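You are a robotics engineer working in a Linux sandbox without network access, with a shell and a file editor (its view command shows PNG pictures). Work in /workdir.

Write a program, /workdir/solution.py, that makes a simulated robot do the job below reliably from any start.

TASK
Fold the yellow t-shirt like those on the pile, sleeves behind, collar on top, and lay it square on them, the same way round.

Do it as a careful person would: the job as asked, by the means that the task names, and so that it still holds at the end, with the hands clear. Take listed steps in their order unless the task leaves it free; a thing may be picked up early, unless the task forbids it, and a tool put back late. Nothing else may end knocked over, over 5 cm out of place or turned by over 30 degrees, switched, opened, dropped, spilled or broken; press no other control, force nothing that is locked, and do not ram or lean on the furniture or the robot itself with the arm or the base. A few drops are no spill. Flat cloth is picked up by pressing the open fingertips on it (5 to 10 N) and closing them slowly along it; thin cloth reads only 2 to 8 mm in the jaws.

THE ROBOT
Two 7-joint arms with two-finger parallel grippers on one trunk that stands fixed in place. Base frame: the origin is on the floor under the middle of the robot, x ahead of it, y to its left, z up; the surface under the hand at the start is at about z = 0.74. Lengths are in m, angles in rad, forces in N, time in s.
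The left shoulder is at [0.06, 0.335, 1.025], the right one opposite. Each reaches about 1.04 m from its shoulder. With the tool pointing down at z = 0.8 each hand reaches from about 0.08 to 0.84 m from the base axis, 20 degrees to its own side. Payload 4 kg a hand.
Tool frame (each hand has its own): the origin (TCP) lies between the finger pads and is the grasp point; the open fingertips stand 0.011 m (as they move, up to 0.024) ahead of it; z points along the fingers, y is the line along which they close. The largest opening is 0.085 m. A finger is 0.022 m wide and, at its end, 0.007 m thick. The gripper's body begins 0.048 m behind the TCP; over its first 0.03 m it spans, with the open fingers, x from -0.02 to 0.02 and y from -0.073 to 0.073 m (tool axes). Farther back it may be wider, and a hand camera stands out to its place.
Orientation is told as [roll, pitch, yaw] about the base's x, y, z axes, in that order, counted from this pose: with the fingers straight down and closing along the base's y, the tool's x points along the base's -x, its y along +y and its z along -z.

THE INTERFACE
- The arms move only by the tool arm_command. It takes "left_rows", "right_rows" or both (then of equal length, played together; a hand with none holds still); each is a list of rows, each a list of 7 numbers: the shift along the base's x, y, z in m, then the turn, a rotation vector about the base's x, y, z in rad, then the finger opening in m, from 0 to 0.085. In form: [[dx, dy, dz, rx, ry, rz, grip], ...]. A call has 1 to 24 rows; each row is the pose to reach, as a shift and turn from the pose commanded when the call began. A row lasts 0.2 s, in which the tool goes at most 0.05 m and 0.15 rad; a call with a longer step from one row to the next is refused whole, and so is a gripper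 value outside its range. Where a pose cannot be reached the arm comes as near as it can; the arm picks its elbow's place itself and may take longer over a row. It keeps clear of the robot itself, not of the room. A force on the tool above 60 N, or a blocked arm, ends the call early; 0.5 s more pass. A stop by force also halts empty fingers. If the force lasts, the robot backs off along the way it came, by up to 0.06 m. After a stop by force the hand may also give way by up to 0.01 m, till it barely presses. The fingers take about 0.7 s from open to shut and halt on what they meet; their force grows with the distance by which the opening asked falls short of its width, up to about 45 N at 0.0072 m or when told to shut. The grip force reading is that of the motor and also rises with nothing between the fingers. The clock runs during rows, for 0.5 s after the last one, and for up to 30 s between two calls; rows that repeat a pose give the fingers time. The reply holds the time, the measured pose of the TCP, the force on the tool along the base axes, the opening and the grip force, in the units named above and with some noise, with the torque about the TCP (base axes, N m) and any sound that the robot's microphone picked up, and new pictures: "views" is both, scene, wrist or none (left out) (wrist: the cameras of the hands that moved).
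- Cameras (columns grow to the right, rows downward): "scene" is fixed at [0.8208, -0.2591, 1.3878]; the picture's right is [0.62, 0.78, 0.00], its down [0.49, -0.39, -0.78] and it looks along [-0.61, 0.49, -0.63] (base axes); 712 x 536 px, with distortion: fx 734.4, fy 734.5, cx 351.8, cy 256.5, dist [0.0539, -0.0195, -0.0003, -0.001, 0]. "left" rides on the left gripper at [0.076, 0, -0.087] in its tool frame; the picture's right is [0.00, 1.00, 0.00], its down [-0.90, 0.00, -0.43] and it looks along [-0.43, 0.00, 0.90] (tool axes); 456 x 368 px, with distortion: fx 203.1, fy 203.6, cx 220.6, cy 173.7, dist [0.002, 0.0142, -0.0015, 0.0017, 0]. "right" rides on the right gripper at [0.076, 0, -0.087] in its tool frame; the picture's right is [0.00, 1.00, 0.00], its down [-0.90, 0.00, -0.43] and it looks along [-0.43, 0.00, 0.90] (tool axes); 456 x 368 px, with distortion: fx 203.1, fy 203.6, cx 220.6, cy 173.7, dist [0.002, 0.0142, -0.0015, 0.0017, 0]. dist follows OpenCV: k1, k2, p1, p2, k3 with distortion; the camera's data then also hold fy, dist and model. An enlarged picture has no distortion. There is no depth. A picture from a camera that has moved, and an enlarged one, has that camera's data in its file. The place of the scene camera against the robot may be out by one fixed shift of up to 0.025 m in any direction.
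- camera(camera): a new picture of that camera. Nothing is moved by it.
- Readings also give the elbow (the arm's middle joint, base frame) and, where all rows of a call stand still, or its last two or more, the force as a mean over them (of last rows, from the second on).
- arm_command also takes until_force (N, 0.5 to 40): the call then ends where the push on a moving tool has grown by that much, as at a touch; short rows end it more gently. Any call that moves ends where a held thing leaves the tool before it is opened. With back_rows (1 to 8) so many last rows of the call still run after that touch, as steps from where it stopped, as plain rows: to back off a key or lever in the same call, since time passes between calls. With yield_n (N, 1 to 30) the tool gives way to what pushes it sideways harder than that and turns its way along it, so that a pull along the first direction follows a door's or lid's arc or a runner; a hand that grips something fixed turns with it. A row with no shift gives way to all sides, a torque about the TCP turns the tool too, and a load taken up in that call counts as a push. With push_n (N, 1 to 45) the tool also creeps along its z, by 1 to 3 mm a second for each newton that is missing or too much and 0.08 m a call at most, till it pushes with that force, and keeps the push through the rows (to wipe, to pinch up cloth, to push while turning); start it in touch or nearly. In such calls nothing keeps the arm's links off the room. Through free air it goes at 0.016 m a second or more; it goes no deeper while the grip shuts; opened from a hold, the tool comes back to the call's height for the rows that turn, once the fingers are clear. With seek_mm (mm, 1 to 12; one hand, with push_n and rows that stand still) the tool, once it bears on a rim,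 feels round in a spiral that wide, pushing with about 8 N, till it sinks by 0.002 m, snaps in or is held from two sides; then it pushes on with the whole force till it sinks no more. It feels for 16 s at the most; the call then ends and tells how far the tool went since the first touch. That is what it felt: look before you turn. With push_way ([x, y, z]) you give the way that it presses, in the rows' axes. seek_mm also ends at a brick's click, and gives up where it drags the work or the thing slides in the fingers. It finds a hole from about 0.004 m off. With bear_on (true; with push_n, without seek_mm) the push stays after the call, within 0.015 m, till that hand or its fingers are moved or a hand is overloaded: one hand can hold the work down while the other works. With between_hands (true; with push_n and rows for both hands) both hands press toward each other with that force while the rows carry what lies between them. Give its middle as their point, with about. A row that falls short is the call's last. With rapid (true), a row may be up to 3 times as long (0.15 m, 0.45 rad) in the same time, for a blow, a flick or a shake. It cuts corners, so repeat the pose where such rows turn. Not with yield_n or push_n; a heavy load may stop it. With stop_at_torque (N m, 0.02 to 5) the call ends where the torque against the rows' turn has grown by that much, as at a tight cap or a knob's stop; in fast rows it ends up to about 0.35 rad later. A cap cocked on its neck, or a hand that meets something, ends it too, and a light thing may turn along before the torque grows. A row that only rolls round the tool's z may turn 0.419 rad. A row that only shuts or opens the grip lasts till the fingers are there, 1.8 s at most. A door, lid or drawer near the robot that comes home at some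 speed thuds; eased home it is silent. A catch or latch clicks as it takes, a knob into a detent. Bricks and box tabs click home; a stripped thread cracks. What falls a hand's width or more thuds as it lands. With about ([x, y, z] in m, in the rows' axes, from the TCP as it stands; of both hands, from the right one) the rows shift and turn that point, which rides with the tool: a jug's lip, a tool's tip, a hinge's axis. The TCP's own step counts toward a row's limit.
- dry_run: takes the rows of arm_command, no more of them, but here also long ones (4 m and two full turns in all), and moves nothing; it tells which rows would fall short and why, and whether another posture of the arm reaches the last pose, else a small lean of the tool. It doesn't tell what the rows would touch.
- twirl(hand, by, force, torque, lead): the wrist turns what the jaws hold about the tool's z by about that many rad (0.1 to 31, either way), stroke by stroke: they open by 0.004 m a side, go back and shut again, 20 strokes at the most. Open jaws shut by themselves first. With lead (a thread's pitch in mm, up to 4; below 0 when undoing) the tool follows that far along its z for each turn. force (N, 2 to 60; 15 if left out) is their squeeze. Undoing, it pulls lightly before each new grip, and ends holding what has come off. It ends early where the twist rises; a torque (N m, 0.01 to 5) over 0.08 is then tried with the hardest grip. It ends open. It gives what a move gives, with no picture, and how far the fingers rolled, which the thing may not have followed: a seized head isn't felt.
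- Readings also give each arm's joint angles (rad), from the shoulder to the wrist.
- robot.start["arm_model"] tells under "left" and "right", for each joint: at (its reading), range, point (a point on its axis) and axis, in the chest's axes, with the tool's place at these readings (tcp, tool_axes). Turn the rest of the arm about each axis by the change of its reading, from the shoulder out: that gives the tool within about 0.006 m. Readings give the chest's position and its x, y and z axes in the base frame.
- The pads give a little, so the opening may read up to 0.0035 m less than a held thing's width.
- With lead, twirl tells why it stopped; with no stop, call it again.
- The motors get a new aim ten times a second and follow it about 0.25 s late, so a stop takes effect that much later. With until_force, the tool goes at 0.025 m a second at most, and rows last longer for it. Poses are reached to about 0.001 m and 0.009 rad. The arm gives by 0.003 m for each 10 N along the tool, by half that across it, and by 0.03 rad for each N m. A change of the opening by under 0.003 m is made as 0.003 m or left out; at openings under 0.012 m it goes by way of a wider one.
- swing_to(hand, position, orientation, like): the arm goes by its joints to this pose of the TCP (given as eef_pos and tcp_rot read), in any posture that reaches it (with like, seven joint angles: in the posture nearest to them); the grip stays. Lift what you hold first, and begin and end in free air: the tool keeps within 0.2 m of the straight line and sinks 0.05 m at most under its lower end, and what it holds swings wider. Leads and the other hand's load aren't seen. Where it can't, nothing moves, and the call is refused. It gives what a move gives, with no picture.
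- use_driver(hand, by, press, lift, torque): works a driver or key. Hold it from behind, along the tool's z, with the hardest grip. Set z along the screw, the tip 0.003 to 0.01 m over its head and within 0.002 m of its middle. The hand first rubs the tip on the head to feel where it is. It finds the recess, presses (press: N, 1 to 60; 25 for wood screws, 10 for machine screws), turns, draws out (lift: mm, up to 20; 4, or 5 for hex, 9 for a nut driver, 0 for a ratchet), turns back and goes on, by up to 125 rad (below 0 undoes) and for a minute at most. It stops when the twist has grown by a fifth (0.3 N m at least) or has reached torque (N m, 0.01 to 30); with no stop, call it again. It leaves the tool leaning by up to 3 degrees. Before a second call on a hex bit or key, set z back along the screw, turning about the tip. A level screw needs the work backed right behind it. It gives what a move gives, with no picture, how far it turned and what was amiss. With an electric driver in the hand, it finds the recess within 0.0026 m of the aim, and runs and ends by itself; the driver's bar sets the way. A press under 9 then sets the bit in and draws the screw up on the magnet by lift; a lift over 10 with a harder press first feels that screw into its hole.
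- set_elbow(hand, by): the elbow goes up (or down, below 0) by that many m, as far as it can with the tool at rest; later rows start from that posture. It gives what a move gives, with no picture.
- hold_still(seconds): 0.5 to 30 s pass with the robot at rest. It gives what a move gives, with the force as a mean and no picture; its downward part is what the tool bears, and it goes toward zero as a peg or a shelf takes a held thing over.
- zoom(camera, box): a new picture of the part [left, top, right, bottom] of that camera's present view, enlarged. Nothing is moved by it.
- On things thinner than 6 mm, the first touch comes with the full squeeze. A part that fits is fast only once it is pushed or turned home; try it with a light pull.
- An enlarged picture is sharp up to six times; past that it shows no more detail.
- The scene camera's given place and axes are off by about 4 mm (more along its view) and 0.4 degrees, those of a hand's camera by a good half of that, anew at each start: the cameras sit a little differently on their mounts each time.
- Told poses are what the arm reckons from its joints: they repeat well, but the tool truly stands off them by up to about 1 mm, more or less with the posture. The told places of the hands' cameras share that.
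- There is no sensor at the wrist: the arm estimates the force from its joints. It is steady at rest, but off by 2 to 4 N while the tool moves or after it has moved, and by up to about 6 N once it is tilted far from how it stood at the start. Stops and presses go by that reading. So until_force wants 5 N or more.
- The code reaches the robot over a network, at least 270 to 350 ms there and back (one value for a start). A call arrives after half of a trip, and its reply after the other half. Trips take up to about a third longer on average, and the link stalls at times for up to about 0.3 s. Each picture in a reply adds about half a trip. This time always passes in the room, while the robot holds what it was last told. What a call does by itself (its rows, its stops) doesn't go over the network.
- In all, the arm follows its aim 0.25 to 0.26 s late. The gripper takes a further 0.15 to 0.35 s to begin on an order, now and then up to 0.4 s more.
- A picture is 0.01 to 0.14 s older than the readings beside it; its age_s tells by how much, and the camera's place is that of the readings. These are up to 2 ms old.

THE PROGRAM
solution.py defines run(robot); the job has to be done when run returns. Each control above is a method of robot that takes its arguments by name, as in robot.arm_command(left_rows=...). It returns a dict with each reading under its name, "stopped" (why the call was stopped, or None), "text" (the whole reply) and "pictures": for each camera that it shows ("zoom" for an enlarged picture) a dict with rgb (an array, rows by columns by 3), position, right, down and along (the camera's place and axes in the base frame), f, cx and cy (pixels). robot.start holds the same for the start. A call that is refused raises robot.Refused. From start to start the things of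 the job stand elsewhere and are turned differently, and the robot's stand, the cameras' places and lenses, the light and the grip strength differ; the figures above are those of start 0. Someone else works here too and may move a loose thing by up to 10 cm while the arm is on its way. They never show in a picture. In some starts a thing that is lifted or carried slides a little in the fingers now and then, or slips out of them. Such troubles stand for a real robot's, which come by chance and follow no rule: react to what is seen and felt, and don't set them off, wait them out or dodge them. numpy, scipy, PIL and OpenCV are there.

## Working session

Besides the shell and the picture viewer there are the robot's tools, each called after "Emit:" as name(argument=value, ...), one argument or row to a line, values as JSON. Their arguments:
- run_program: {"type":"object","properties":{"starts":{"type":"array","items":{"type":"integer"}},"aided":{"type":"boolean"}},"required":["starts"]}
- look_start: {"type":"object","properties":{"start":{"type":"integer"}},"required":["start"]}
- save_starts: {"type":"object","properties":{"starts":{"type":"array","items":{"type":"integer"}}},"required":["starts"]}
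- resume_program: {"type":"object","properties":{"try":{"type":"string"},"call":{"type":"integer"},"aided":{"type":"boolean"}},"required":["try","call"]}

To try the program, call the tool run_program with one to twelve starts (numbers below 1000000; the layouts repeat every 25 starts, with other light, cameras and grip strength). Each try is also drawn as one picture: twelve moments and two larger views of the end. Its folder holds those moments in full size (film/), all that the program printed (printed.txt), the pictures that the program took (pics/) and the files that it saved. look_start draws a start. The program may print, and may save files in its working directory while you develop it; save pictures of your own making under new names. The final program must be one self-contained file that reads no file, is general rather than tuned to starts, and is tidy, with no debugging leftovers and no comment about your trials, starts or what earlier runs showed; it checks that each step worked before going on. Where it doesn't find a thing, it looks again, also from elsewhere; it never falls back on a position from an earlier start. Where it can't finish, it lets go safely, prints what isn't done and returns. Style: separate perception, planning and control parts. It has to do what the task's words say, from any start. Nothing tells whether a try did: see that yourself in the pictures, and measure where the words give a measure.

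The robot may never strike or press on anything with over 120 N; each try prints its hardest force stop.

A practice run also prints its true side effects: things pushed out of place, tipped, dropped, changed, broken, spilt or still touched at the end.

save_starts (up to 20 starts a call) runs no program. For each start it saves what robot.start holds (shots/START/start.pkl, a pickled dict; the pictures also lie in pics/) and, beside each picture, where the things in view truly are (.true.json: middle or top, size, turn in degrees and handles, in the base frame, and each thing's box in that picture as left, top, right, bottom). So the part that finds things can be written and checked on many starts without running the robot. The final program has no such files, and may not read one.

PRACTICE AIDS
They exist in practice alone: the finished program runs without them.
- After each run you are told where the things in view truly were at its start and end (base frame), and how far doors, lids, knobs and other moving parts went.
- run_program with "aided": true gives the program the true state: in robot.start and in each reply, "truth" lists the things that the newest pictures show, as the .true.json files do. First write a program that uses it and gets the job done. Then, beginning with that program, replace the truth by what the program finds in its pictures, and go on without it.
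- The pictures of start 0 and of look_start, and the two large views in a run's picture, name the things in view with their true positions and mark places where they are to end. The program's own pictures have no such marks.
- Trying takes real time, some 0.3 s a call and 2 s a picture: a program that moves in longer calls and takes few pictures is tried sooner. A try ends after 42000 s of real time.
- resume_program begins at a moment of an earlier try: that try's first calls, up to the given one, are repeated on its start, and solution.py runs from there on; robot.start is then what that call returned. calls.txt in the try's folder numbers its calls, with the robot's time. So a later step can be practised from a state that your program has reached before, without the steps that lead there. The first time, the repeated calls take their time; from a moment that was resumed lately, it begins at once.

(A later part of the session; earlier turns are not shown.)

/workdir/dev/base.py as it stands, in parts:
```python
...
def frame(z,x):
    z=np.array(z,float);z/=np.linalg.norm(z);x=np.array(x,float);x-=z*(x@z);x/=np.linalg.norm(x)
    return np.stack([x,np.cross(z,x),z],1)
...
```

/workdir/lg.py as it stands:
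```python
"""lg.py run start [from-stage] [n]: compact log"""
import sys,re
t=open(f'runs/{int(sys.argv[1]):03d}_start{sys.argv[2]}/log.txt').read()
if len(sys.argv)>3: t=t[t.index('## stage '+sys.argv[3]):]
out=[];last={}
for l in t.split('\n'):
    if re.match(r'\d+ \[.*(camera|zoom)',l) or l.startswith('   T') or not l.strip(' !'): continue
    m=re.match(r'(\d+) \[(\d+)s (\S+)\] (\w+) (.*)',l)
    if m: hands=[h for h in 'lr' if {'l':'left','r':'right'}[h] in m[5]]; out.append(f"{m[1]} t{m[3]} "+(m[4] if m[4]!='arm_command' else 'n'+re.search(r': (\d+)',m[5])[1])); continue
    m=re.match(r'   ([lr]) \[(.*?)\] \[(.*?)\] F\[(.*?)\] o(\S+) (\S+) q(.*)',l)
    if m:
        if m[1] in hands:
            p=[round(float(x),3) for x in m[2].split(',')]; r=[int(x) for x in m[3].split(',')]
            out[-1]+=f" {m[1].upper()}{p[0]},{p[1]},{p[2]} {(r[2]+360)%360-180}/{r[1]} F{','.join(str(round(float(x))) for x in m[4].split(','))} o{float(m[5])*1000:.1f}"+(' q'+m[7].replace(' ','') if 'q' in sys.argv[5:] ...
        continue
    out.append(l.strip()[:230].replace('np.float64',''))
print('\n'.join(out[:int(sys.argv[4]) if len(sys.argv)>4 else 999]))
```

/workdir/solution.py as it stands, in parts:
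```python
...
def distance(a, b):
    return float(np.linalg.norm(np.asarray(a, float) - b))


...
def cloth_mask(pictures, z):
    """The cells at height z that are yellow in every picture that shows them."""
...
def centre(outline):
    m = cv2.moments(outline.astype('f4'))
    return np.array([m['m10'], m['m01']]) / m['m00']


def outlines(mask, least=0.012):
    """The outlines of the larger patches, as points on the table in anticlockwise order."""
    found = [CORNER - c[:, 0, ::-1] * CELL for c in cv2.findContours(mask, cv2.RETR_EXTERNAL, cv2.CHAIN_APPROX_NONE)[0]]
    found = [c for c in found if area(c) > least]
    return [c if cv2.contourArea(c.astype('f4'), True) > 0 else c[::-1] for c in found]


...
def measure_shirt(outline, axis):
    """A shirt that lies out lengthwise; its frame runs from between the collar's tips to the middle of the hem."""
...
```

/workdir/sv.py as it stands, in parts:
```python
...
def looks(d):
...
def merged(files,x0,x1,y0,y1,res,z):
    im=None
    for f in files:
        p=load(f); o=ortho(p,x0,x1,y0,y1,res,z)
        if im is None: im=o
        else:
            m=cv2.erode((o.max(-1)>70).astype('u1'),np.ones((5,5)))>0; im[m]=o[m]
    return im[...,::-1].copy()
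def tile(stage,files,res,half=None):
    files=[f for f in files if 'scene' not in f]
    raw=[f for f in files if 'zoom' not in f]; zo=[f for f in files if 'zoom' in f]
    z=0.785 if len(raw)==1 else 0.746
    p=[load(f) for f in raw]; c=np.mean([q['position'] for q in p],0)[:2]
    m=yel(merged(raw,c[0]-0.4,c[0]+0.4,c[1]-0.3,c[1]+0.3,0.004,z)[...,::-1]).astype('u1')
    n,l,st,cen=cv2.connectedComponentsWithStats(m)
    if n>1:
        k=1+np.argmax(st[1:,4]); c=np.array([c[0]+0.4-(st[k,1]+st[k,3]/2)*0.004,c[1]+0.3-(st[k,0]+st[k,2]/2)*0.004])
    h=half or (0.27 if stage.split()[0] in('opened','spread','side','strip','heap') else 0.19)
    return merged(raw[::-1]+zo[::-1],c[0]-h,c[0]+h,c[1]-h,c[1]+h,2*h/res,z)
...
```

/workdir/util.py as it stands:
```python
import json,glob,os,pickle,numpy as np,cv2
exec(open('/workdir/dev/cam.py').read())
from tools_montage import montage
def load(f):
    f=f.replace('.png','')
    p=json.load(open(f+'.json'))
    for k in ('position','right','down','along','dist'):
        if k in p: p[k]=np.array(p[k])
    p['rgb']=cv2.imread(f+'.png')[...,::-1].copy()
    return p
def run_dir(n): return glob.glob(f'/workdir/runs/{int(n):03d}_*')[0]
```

View /workdir/tmp/a.png

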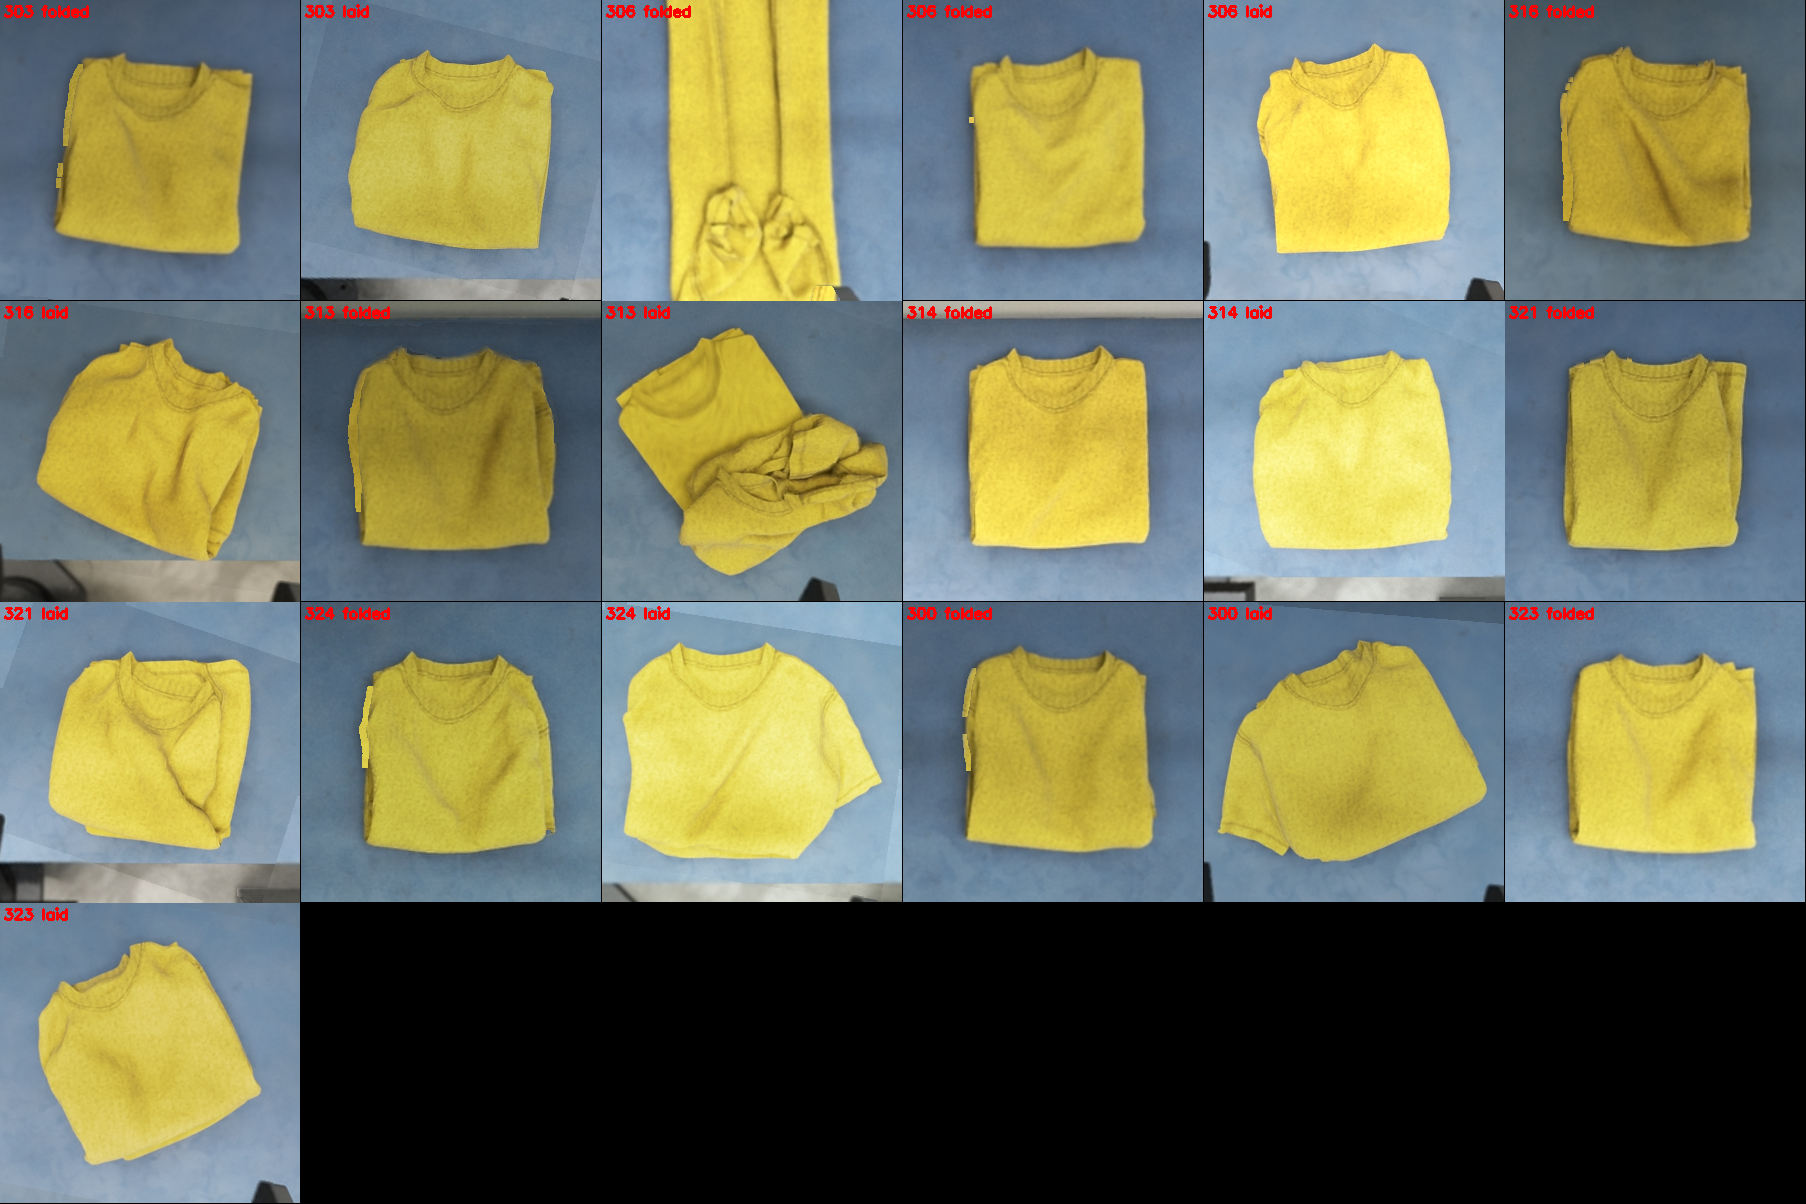

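```bash
cd /workdir && cat > th.py <<'E'
import pickle,sys,glob
for d in sorted(glob.glob(f'runs/{int(sys.argv[1]):03d}_*')):
    C=pickle.load(open(d+'/calls.pkl','rb')); last=None; line=d.split('start')[1]
    for c in C:
        if c[0]=='camera' and c[4]!=last and c[4] in('opened','spread','side','strip','strip2','folded','laid','patted','back','hung'):
            for t in c[2].get('truth') or []:
                if t['name']=='yellow t-shirt':
                    last=c[4]; line+=f" {c[4]} {1000*(t['top_z']-(.781 if c[4] in('laid','patted','back') else .74)):.0f}"+(f"/{t['lies_open']}" if c[4] in('spread','opened','hung') else '')
        elif c[0]=='arm_command': last=None
    print(line)
E
python th.py 17; grep -B3 -A0 "stopped in row" runs/017_start306/log.txt runs/017_start300/log.txt runs/017_start321/log.txt runs/017_start313/log.txt | grep -v "grown\|touch" | cut -c1-250 | head -50
```

```text
300 opened 42/0.6 spread 38/0.91 side 43 strip 43 strip2 42 folded 53 laid 41 patted 40
303 opened 35/0.61 spread 31/0.91 side 44 strip 44 strip2 34 folded 38 laid 47 patted 42 back 42 back 42 back 42 back 42
304 opened 40/0.62 spread 37/0.91 spread 39/0.81 spread 39/0.81 spread 40/0.91 hung 56/0.27 opened 51/0.45 spread 28/0.79 spread 31/0.79 spread 31/0.78
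305 opened 40/0.61 spread 35/0.92 side 38 strip 37 folded 58 hung 58/0.26 opened 58/0.26 hung 58/0.26
306 opened 40/0.61 spread 31/0.92 side 40 strip 40 strip2 40 folded 40 folded 39 laid 42 patted 37 back 37
313 opened 43/0.6 spread 31/0.88 side 34 strip 34 strip2 31 folded 49 laid 72 patted 72 back 68 back 68 back 68 back 68
314 opened 34/0.62 spread 38/0.9 side 43 strip 43 strip2 35 folded 43 laid 44 patted 42 back 42 back 42 back 42 back 42
316 opened 37/0.6 spread 35/0.89 side 35 strip 32 strip2 32 folded 66 laid 62 patted 53 back 53 back 53 back 53
317 hung 65/0.26 opened 56/0.59 spread 39/0.78 spread 40/0.77 spread 41/0.75 spread 46/0.72 spread 41/0.77 hung 63/0.29 opened 46/0.57 hung 55/0.29
321 hung 64/0.32 opened 40/0.75 spread 34/0.91 side 34 strip 42 strip2 42 folded 42 laid 59 patted 55
323 opened 50/0.65 spread 33/0.9 side 34 strip 34 folded 51 laid 49 patted 44
324 opened 39/0.63 spread 33/0.91 side 31 strip 37 folded 53 laid 46 patted 43
runs/017_start306/log.txt-9 [76s 29.7] arm_command {'right_rows': 2, 'until_force': 5}
runs/017_start306/log.txt-   l [0.4158, 0.4201, 1.1696] [0, 12, -180] F[1.4, -1.0, 1.4] o0.0851 0.0 q[0.0, -0.0, 0.3, 1.5, -0.1, 1.5, 0.3]
runs/017_start306/log.txt-   r [0.6346, -0.6577, 0.8027] [0, 0, 151] F[-0.5, 1.0, -0.7] o0.0403 0.1 q[-0.5, 1.1, 0.1, 0.9, -0.1, 1.2, 0.1]
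runs/017_start306/log.txt:   ! stopped in row 2 (right hand): the force on the tool changed by as much as was asked; the commanded pose now lies on the row's line, as far along as the tool got
--
runs/017_start306/log.txt-23 [914s 58.5] arm_command {'left_rows': 3, 'right_rows': 3, 'until_force': 5}
runs/017_start306/log.txt-   l [0.8376, 0.2098, 1.2686] [4, 53, 177] F[1.7, -4.8, 3.3] o0.0064 30.7 q[0.2, 0.6, 0.0, 0.7, -0.0, 0.9, -0.0]
runs/017_start306/log.txt-   r [0.8374, -0.2103, 1.2711] [-4, 53, -176] F[-3.3, 1.4, -3.2] o0.0045 41.7 q[0.1, 0.6, -0.0, 0.7, 0.0, 0.9, -0.1]
runs/017_start306/log.txt:   ! stopped in row 2 (right hand): the force on the tool changed by as much as was asked; the commanded pose now lies on the row's line, as far along as the tool got
--
runs/017_start306/log.txt-38 [1847s 90.5] arm_command {'left_rows': 2, 'right_rows': 2, 'until_force': 5}
runs/017_start306/log.txt-   l [0.4953, 0.1375, 1.2836] [0, 14, 165] F[1.7, -0.2, 2.4] o0.0035 41.9 q[0.4, 0.3, -0.0, 0.7, 0.1, 1.8, -0.2]
runs/017_start306/log.txt-   r [0.4948, -0.1358, 1.2826] [0, 14, -165] F[-2.8, 0.1, -1.8] o0.0045 9.7 q[0.4, 0.3, -0.1, 0.7, 0.1, 1.8, -0.2]
runs/017_start306/log.txt:   ! stopped in row 1 (left hand): the force on the tool changed by as much as was asked; the commanded pose now lies on the row's line, as far along as the tool got
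--
runs/017_start306/log.txt-83 [3806s 192.7] arm_command {'right_rows': 2, 'until_force': 8}
runs/017_start306/log.txt-   l [0.5912, 0.1345, 1.2382] [2, 18, -180] F[0.6, -2.3, 0.2] o0.0848 0.1 q[0.5, 0.5, 0.2, 0.7, -0.1, 1.7, -0.3]
runs/017_start306/log.txt-   r [0.5616, 0.0485, 0.7715] [-1, 75, -143] F[-4.3, -2.5, 0.8] o0.0403 0.1 q[0.4, 1.3, -0.3, 2.1, 0.1, -1.5, 0.3]
runs/017_start306/log.txt:   ! stopped in row 2 (right hand): the force on the tool changed by as much as was asked; the commanded pose now lies on the row's line, as far along as the tool got
--
runs/017_start306/log.txt-   l [0.5694, -0.0419, 0.8855] [7, 70, 148] F[2.9, 2.2, 12.9] o0.04 0.1 q[0.4, 0.9, -0.3, 2.2, 0.1, -1.1, 0.2]
runs/017_start306/log.txt-   r [0.5327, 0.0323, 0.7788] [-17, 70, -156] F[-6.3, -6.0, -9.6] o0.04 0.0 q[0.3, 1.2, -0.3, 2.2, 0.2, -1.5, 0.2]
runs/017_start306/log.txt-   ! stops so far: 1
runs/017_start306/log.txt:   ! stopped in row 11 (right hand): the arm was blocked (hand on the other arm); the commanded pose is now the measured one
--
runs/017_start306/log.txt-   l [0.5694, -0.0422, 0.8822] [7, 71, 148] F[-0.5, -3.3, 3.3] o0.0429 0.1 q[0.4, 0.9, -0.3, 2.2, 0.1, -1.2, 0.2]
runs/017_start306/log.txt-   r [0.5315, 0.0283, 0.7723] [-15, 69, -155] F[-3.5, -2.6, -3.5] o0.04 0.1 q[0.3, 1.2, -0.3, 2.2, 0.2, -1.5, 0.2]
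runs/017_start306/log.txt-   ! stops so far: 1
runs/017_start306/log.txt:   ! stopped in row 1 (left hand): the force on the tool changed by as much as was asked (hand on the other arm); the commanded pose now lies on the row's line, as far along as the tool got
--
runs/017_start306/log.txt-   l [0.5712, -0.0509, 0.8752] [9, 72, 150] F[1.1, -3.6, 4.5] o0.0442 1.5 q[0.4, 0.9, -0.3, 2.2, 0.1, -1.2, 0.2]
runs/017_start306/log.txt-   r [0.5308, 0.0232, 0.7658] [-23, 69, -162] F[-2.9, -1.5, 0.3] o0.04 0.1 q[0.3, 1.3, -0.3, 2.2, 0.2, -1.5, 0.2]
runs/017_start306/log.txt-   ! stops so far: 2, the hardest at 70 N
runs/017_start306/log.txt:   ! stopped in row 3 (left hand): the force on the tool passed its limit at 70 N (the readings are from after the stop) (hand on the other arm); the commanded pose is now the measured one
--
runs/017_start306/log.txt-   l [0.5837, -0.008, 1.0269] [15, 54, 167] F[-1.7, -4.2, 6.2] o0.0608 0.0 q[0.5, 0.4, -0.1, 2.0, -0.3, -0.2, 0.1]
runs/017_start306/log.txt-   r [0.532, -0.0228, 0.9106] [8, 46, -134] F[-5.0, 0.2, -2.3] o0.0602 0.2 q[0.7, 0.5, 0.2, 2.2, 0.3, -0.3, -0.2]
runs/017_start306/log.txt-   ! stops so far: 3, the hardest at 70 N
runs/017_start306/log.txt:   ! stopped in row 5 (right hand): the force on the tool passed its limit at 69 N (the readings are from after the stop) (hand on the other arm); the commanded pose is now the measured one
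--
runs/017_start306/log.txt-   l [0.4162, 0.4197, 1.1703] [0, 12, -180] F[1.3, -0.6, 1.2] o0.0851 0.1 q[0.8, -0.1, 1.0, 1.5, 0.1, 1.4, 0.2]
runs/017_start306/log.txt-   r [0.5697, -0.5459, 0.8191] [0, 74, 108] F[-3.2, 0.1, -2.2] o0.04 0.2 q[0.7, 1.3, 0.8, 1.9, 1.3, 0.6, -2.9]
runs/017_start306/log.txt-   ! stops so far: 3, the hardest at 70 N
runs/017_start306/log.txt:   ! stopped in row 2 (right hand): the force on the tool changed by as much as was asked; the commanded pose now lies on the row's line, as far along as the tool got
--
runs/017_start300/log.txt-9 [82s 28.6] arm_command {'right_rows': 2, 'until_force': 5}
runs/017_start300/log.txt-   l [0.4165, 0.4192, 1.1699] [0, 12, 180] F[-1.3, -0.5, 1.1] o0.0851 0.0 q[-0.0, -0.0, 0.3, 1.5, -0.1, 1.5, 0.3]
runs/017_start300/log.txt-   r [0.505, -0.405, 0.8] [0, 0, 171] F[-0.7, 0.6, 4.1] o0.0403 0.8 q[-0.2, 0.7, -0.1, 1.8, 0.1, 0.7, -0.1]
runs/017_start300/log.txt:   ! stopped in row 2 (right hand): the force on the tool changed by as much as was asked; the commanded pose now lies on the row's line, as far along as the tool got
--
```

```bash
cd /workdir && for s in 313 324 303; do echo == $s; python lg.py 17 $s | grep -B9 -A7 "stage hang" | cut -c1-260; done
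```

```text
== 313
## press {'left': 6.9, 'right': 7.3}
121 t259.7 n1 L0.813,0.071,0.769 -70/49 F0,0,3 o3.2 R0.812,-0.124,0.772 50/33 F-2,1,9 o4.4
122 t265.4 n24 L0.384,-0.406,1.04 -37/63 F-2,2,-4 o2.8 R0.453,-0.593,1.047 74/27 F-1,1,0 o4.0
123 t267.4 n6 L0.303,-0.56,1.041 -18/68 F2,-1,-3 o2.8 R0.385,-0.763,1.051 83/25 F-3,3,0 o4.0
! left hand out of reach, approached as far as the arm can: row 6 (row 6: the arm would meet the other arm; short by 0.031 m and 0.035 rad)
124 t268.5 n1 L0.302,-0.565,1.041 -17/68 F0,0,-3 o2.8 R0.388,-0.763,1.052 83/25 F-2,1,1 o4.0
! left hand out of reach, approached as far as the arm can: row 1 (row 1: the arm would meet the other arm; short by 0.025 m and 0.017 rad)
125 t269.6 n1 L0.301,-0.565,1.041 -17/68 F0,1,-4 o2.8 R0.386,-0.763,1.053 83/25 F-2,1,1 o4.0
! left hand out of reach, approached as far as the arm can: row 1 (row 1: the arm would meet the other arm; short by 0.024 m and 0.017 rad)
## stage hang
128 t271.9 n12 L0.301,-0.565,1.04 -18/68 F0,0,-4 o2.8 R0.385,-0.765,1.035 83/26 F-1,4,0 o4.0
! left hand out of reach, approached as far as the arm can: row 1 (row 1: the arm would meet the other arm; short by 0.022 m and 0.017 rad)
129 t273.0 n11 L0.301,-0.567,1.03 -17/68 F2,0,-4 o2.8 R0.394,-0.759,1.016 82/27 F-1,3,2 o4.0
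! left hand out of reach, approached as far as the arm can: row 1 (row 1: the arm would meet the other arm; short by 0.016 m and 0.017 rad)
130 t274.1 n10 L0.305,-0.568,1.021 -19/67 F0,0,-4 o2.8 R0.4,-0.757,1.008 83/28 F-1,2,0 o4.0
! left hand out of reach, approached as far as the arm can: row 1 (row 1: the arm would meet the other arm; short by 0.023 m and 0.035 rad)
! right hand out of reach, approached as far as the arm can: row 1 (row 1: the arm would meet the other arm; short by 0.014 m and 0.017 rad)
== 324
## moved 0 171
## moved 0 239
109 t204.6 n5 L0.922,0.102,0.768 -46/51 F1,2,5 o40.0 R0.911,-0.097,0.769 46/45 F-2,-1,5 o40.0
## press {'left': 3.7, 'right': 4.6}
110 t205.7 n1 L0.923,0.102,0.768 -46/52 F-1,2,6 o40.0 R0.911,-0.097,0.769 46/45 F-3,-1,7 o40.5
## press {'left': 5.3, 'right': 6.6}
111 t207.3 n1 L0.922,0.098,0.769 -46/52 F0,0,7 o3.5 R0.911,-0.094,0.77 46/46 F-6,0,9 o2.4
112 t213.7 n24 L0.471,-0.329,1.053 -42/50 F0,-1,1 o3.5 R0.473,-0.533,1.054 50/44 F-3,0,1 o2.4
113 t215.1 n2 L0.433,-0.392,1.06 -41/51 F1,2,-1 o3.5 R0.436,-0.588,1.062 50/45 F0,-2,0 o2.4
## stage hang
116 t220.0 n12 L0.639,-0.383,0.831 -42/51 F1,1,0 o3.5 R0.643,-0.577,0.834 50/45 F-2,-1,0 o2.4
117 t221.9 n2 L0.643,-0.384,0.826 -41/51 F1,3,0 o3.5 R0.647,-0.573,0.827 50/45 F-2,-3,0 o2.4
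118 t227.4 n13 L0.646,-0.385,0.943 -42/53 F0,3,1 o55.7 R0.65,-0.571,0.943 51/45 F-3,-1,0 o55.2
## stage laid
119 t232.1 n19 L0.414,0.42,1.17 0/12 F2,2,1 o83.6 R0.465,-0.475,1.139 -9/24 F-1,0,0 o84.0
## packet 0.242 0.276 0.784 0.022 2.421 [0.057, 0.026]
## laid 0.242 0.276 0.784 [0.001, -0.005] -3.0 0.066 2.421 [0.059, 0.018] it is not of the size of the pile
== 303
113 t240.2 n15 L0.825,-0.094,0.863 -59/48 F1,-4,1 o49.1 R0.812,-0.287,0.864 44/33 F0,0,1 o50.1
## moved 0 227
## moved 0 466
116 t243.4 n5 L0.827,-0.094,0.769 -59/48 F1,-2,8 o50.1 R0.813,-0.287,0.768 44/33 F-1,-2,5 o50.8
## press {'left': 7.1, 'right': 4.2}
117 t244.5 n1 L0.827,-0.094,0.769 -59/49 F-1,-2,10 o50.1 R0.813,-0.287,0.768 44/33 F-2,-2,8 o50.8
## press {'left': 9.4, 'right': 7.0}
118 t247.6 n1 L0.825,-0.099,0.77 -59/49 F-1,-6,10 o5.2 R0.814,-0.283,0.77 43/33 F-3,4,11 o5.2
119 t253.0 n22 L0.34,-0.429,1.032 -59/47 F1,-6,1 o4.4 R0.324,-0.628,1.034 44/33 F-1,3,-1 o4.8
## stage hang
122 t257.1 n10 L0.539,-0.456,0.818 -59/48 F1,-4,2 o4.4 R0.528,-0.65,0.818 44/33 F-1,2,1 o4.8
123 t258.4 n2 L0.543,-0.458,0.812 -59/48 F-2,0,8 o4.4 R0.532,-0.645,0.814 44/33 F-2,-1,3 o4.8
124 t262.0 n13 L0.547,-0.462,0.918 -59/52 F0,-3,1 o65.3 R0.536,-0.639,0.924 44/33 F0,0,1 o65.3
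## stage laid
125 t266.7 n19 L0.415,0.35,1.169 0/12 F-1,-4,0 o84.4 R0.364,-0.522,1.138 -14/24 F0,-1,0 o85.2
## packet 0.225 0.236 0.864 0.012 1.766 [0.054, -0.002]
## laid 0.225 0.236 0.864 [0.004, 0.011] 0.0 0.034 1.766 [0.058, 0.009] None
```

```bash
cd /workdir && python - <<'E'
from sv import *
import solution as S
ims=[];lab=[]
for s in (303,306,314,321,316,313,300,323,324):
    L=looks(f'runs/017_start{s}')
    for st in ('spread','strip'):
        files=[l for l in L if l[0].startswith(st)][-1][1]
        raw=[f for f in files if 'zoom' not in f]; zo=[f for f in files if 'zoom' in f][:2]
        P=[load(f) for f in raw]; c=np.mean([q['position'] for q in P],0)[:2]
        o=min(S.outlines(S.cloth_mask(P,.745)),key=lambda o:S.distance(S.centre(o),c)); n=S.measure_shirt(o,(1,0)).frame.origin
        h=.25 if st=='spread' else .13
        ims.append((st,merged(raw[::-1]+zo[::-1],n[0]-.01,n[0]+.25,n[1]-h,n[1]+h,0.00125,.75))); lab.append(s)
rows=[]
for k in range(0,18,2):
    t=np.hstack([ims[k][1],ims[k+1][1]]); cv2.putText(t,str(lab[k]),(2,14),0,.5,(0,0,255),2); rows.append(t[:206,:606])
cv2.imwrite('tmp/a.png',np.vstack([np.hstack(rows[i:i+3]) for i in (0,3,6)]))
E
cp tmp/a.png tmp/b.png; python sv.py 17 'spread,hung,opened' 304 317 321 --px 200 --cols 9 --half 0.33
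```

```text
(no output)
```

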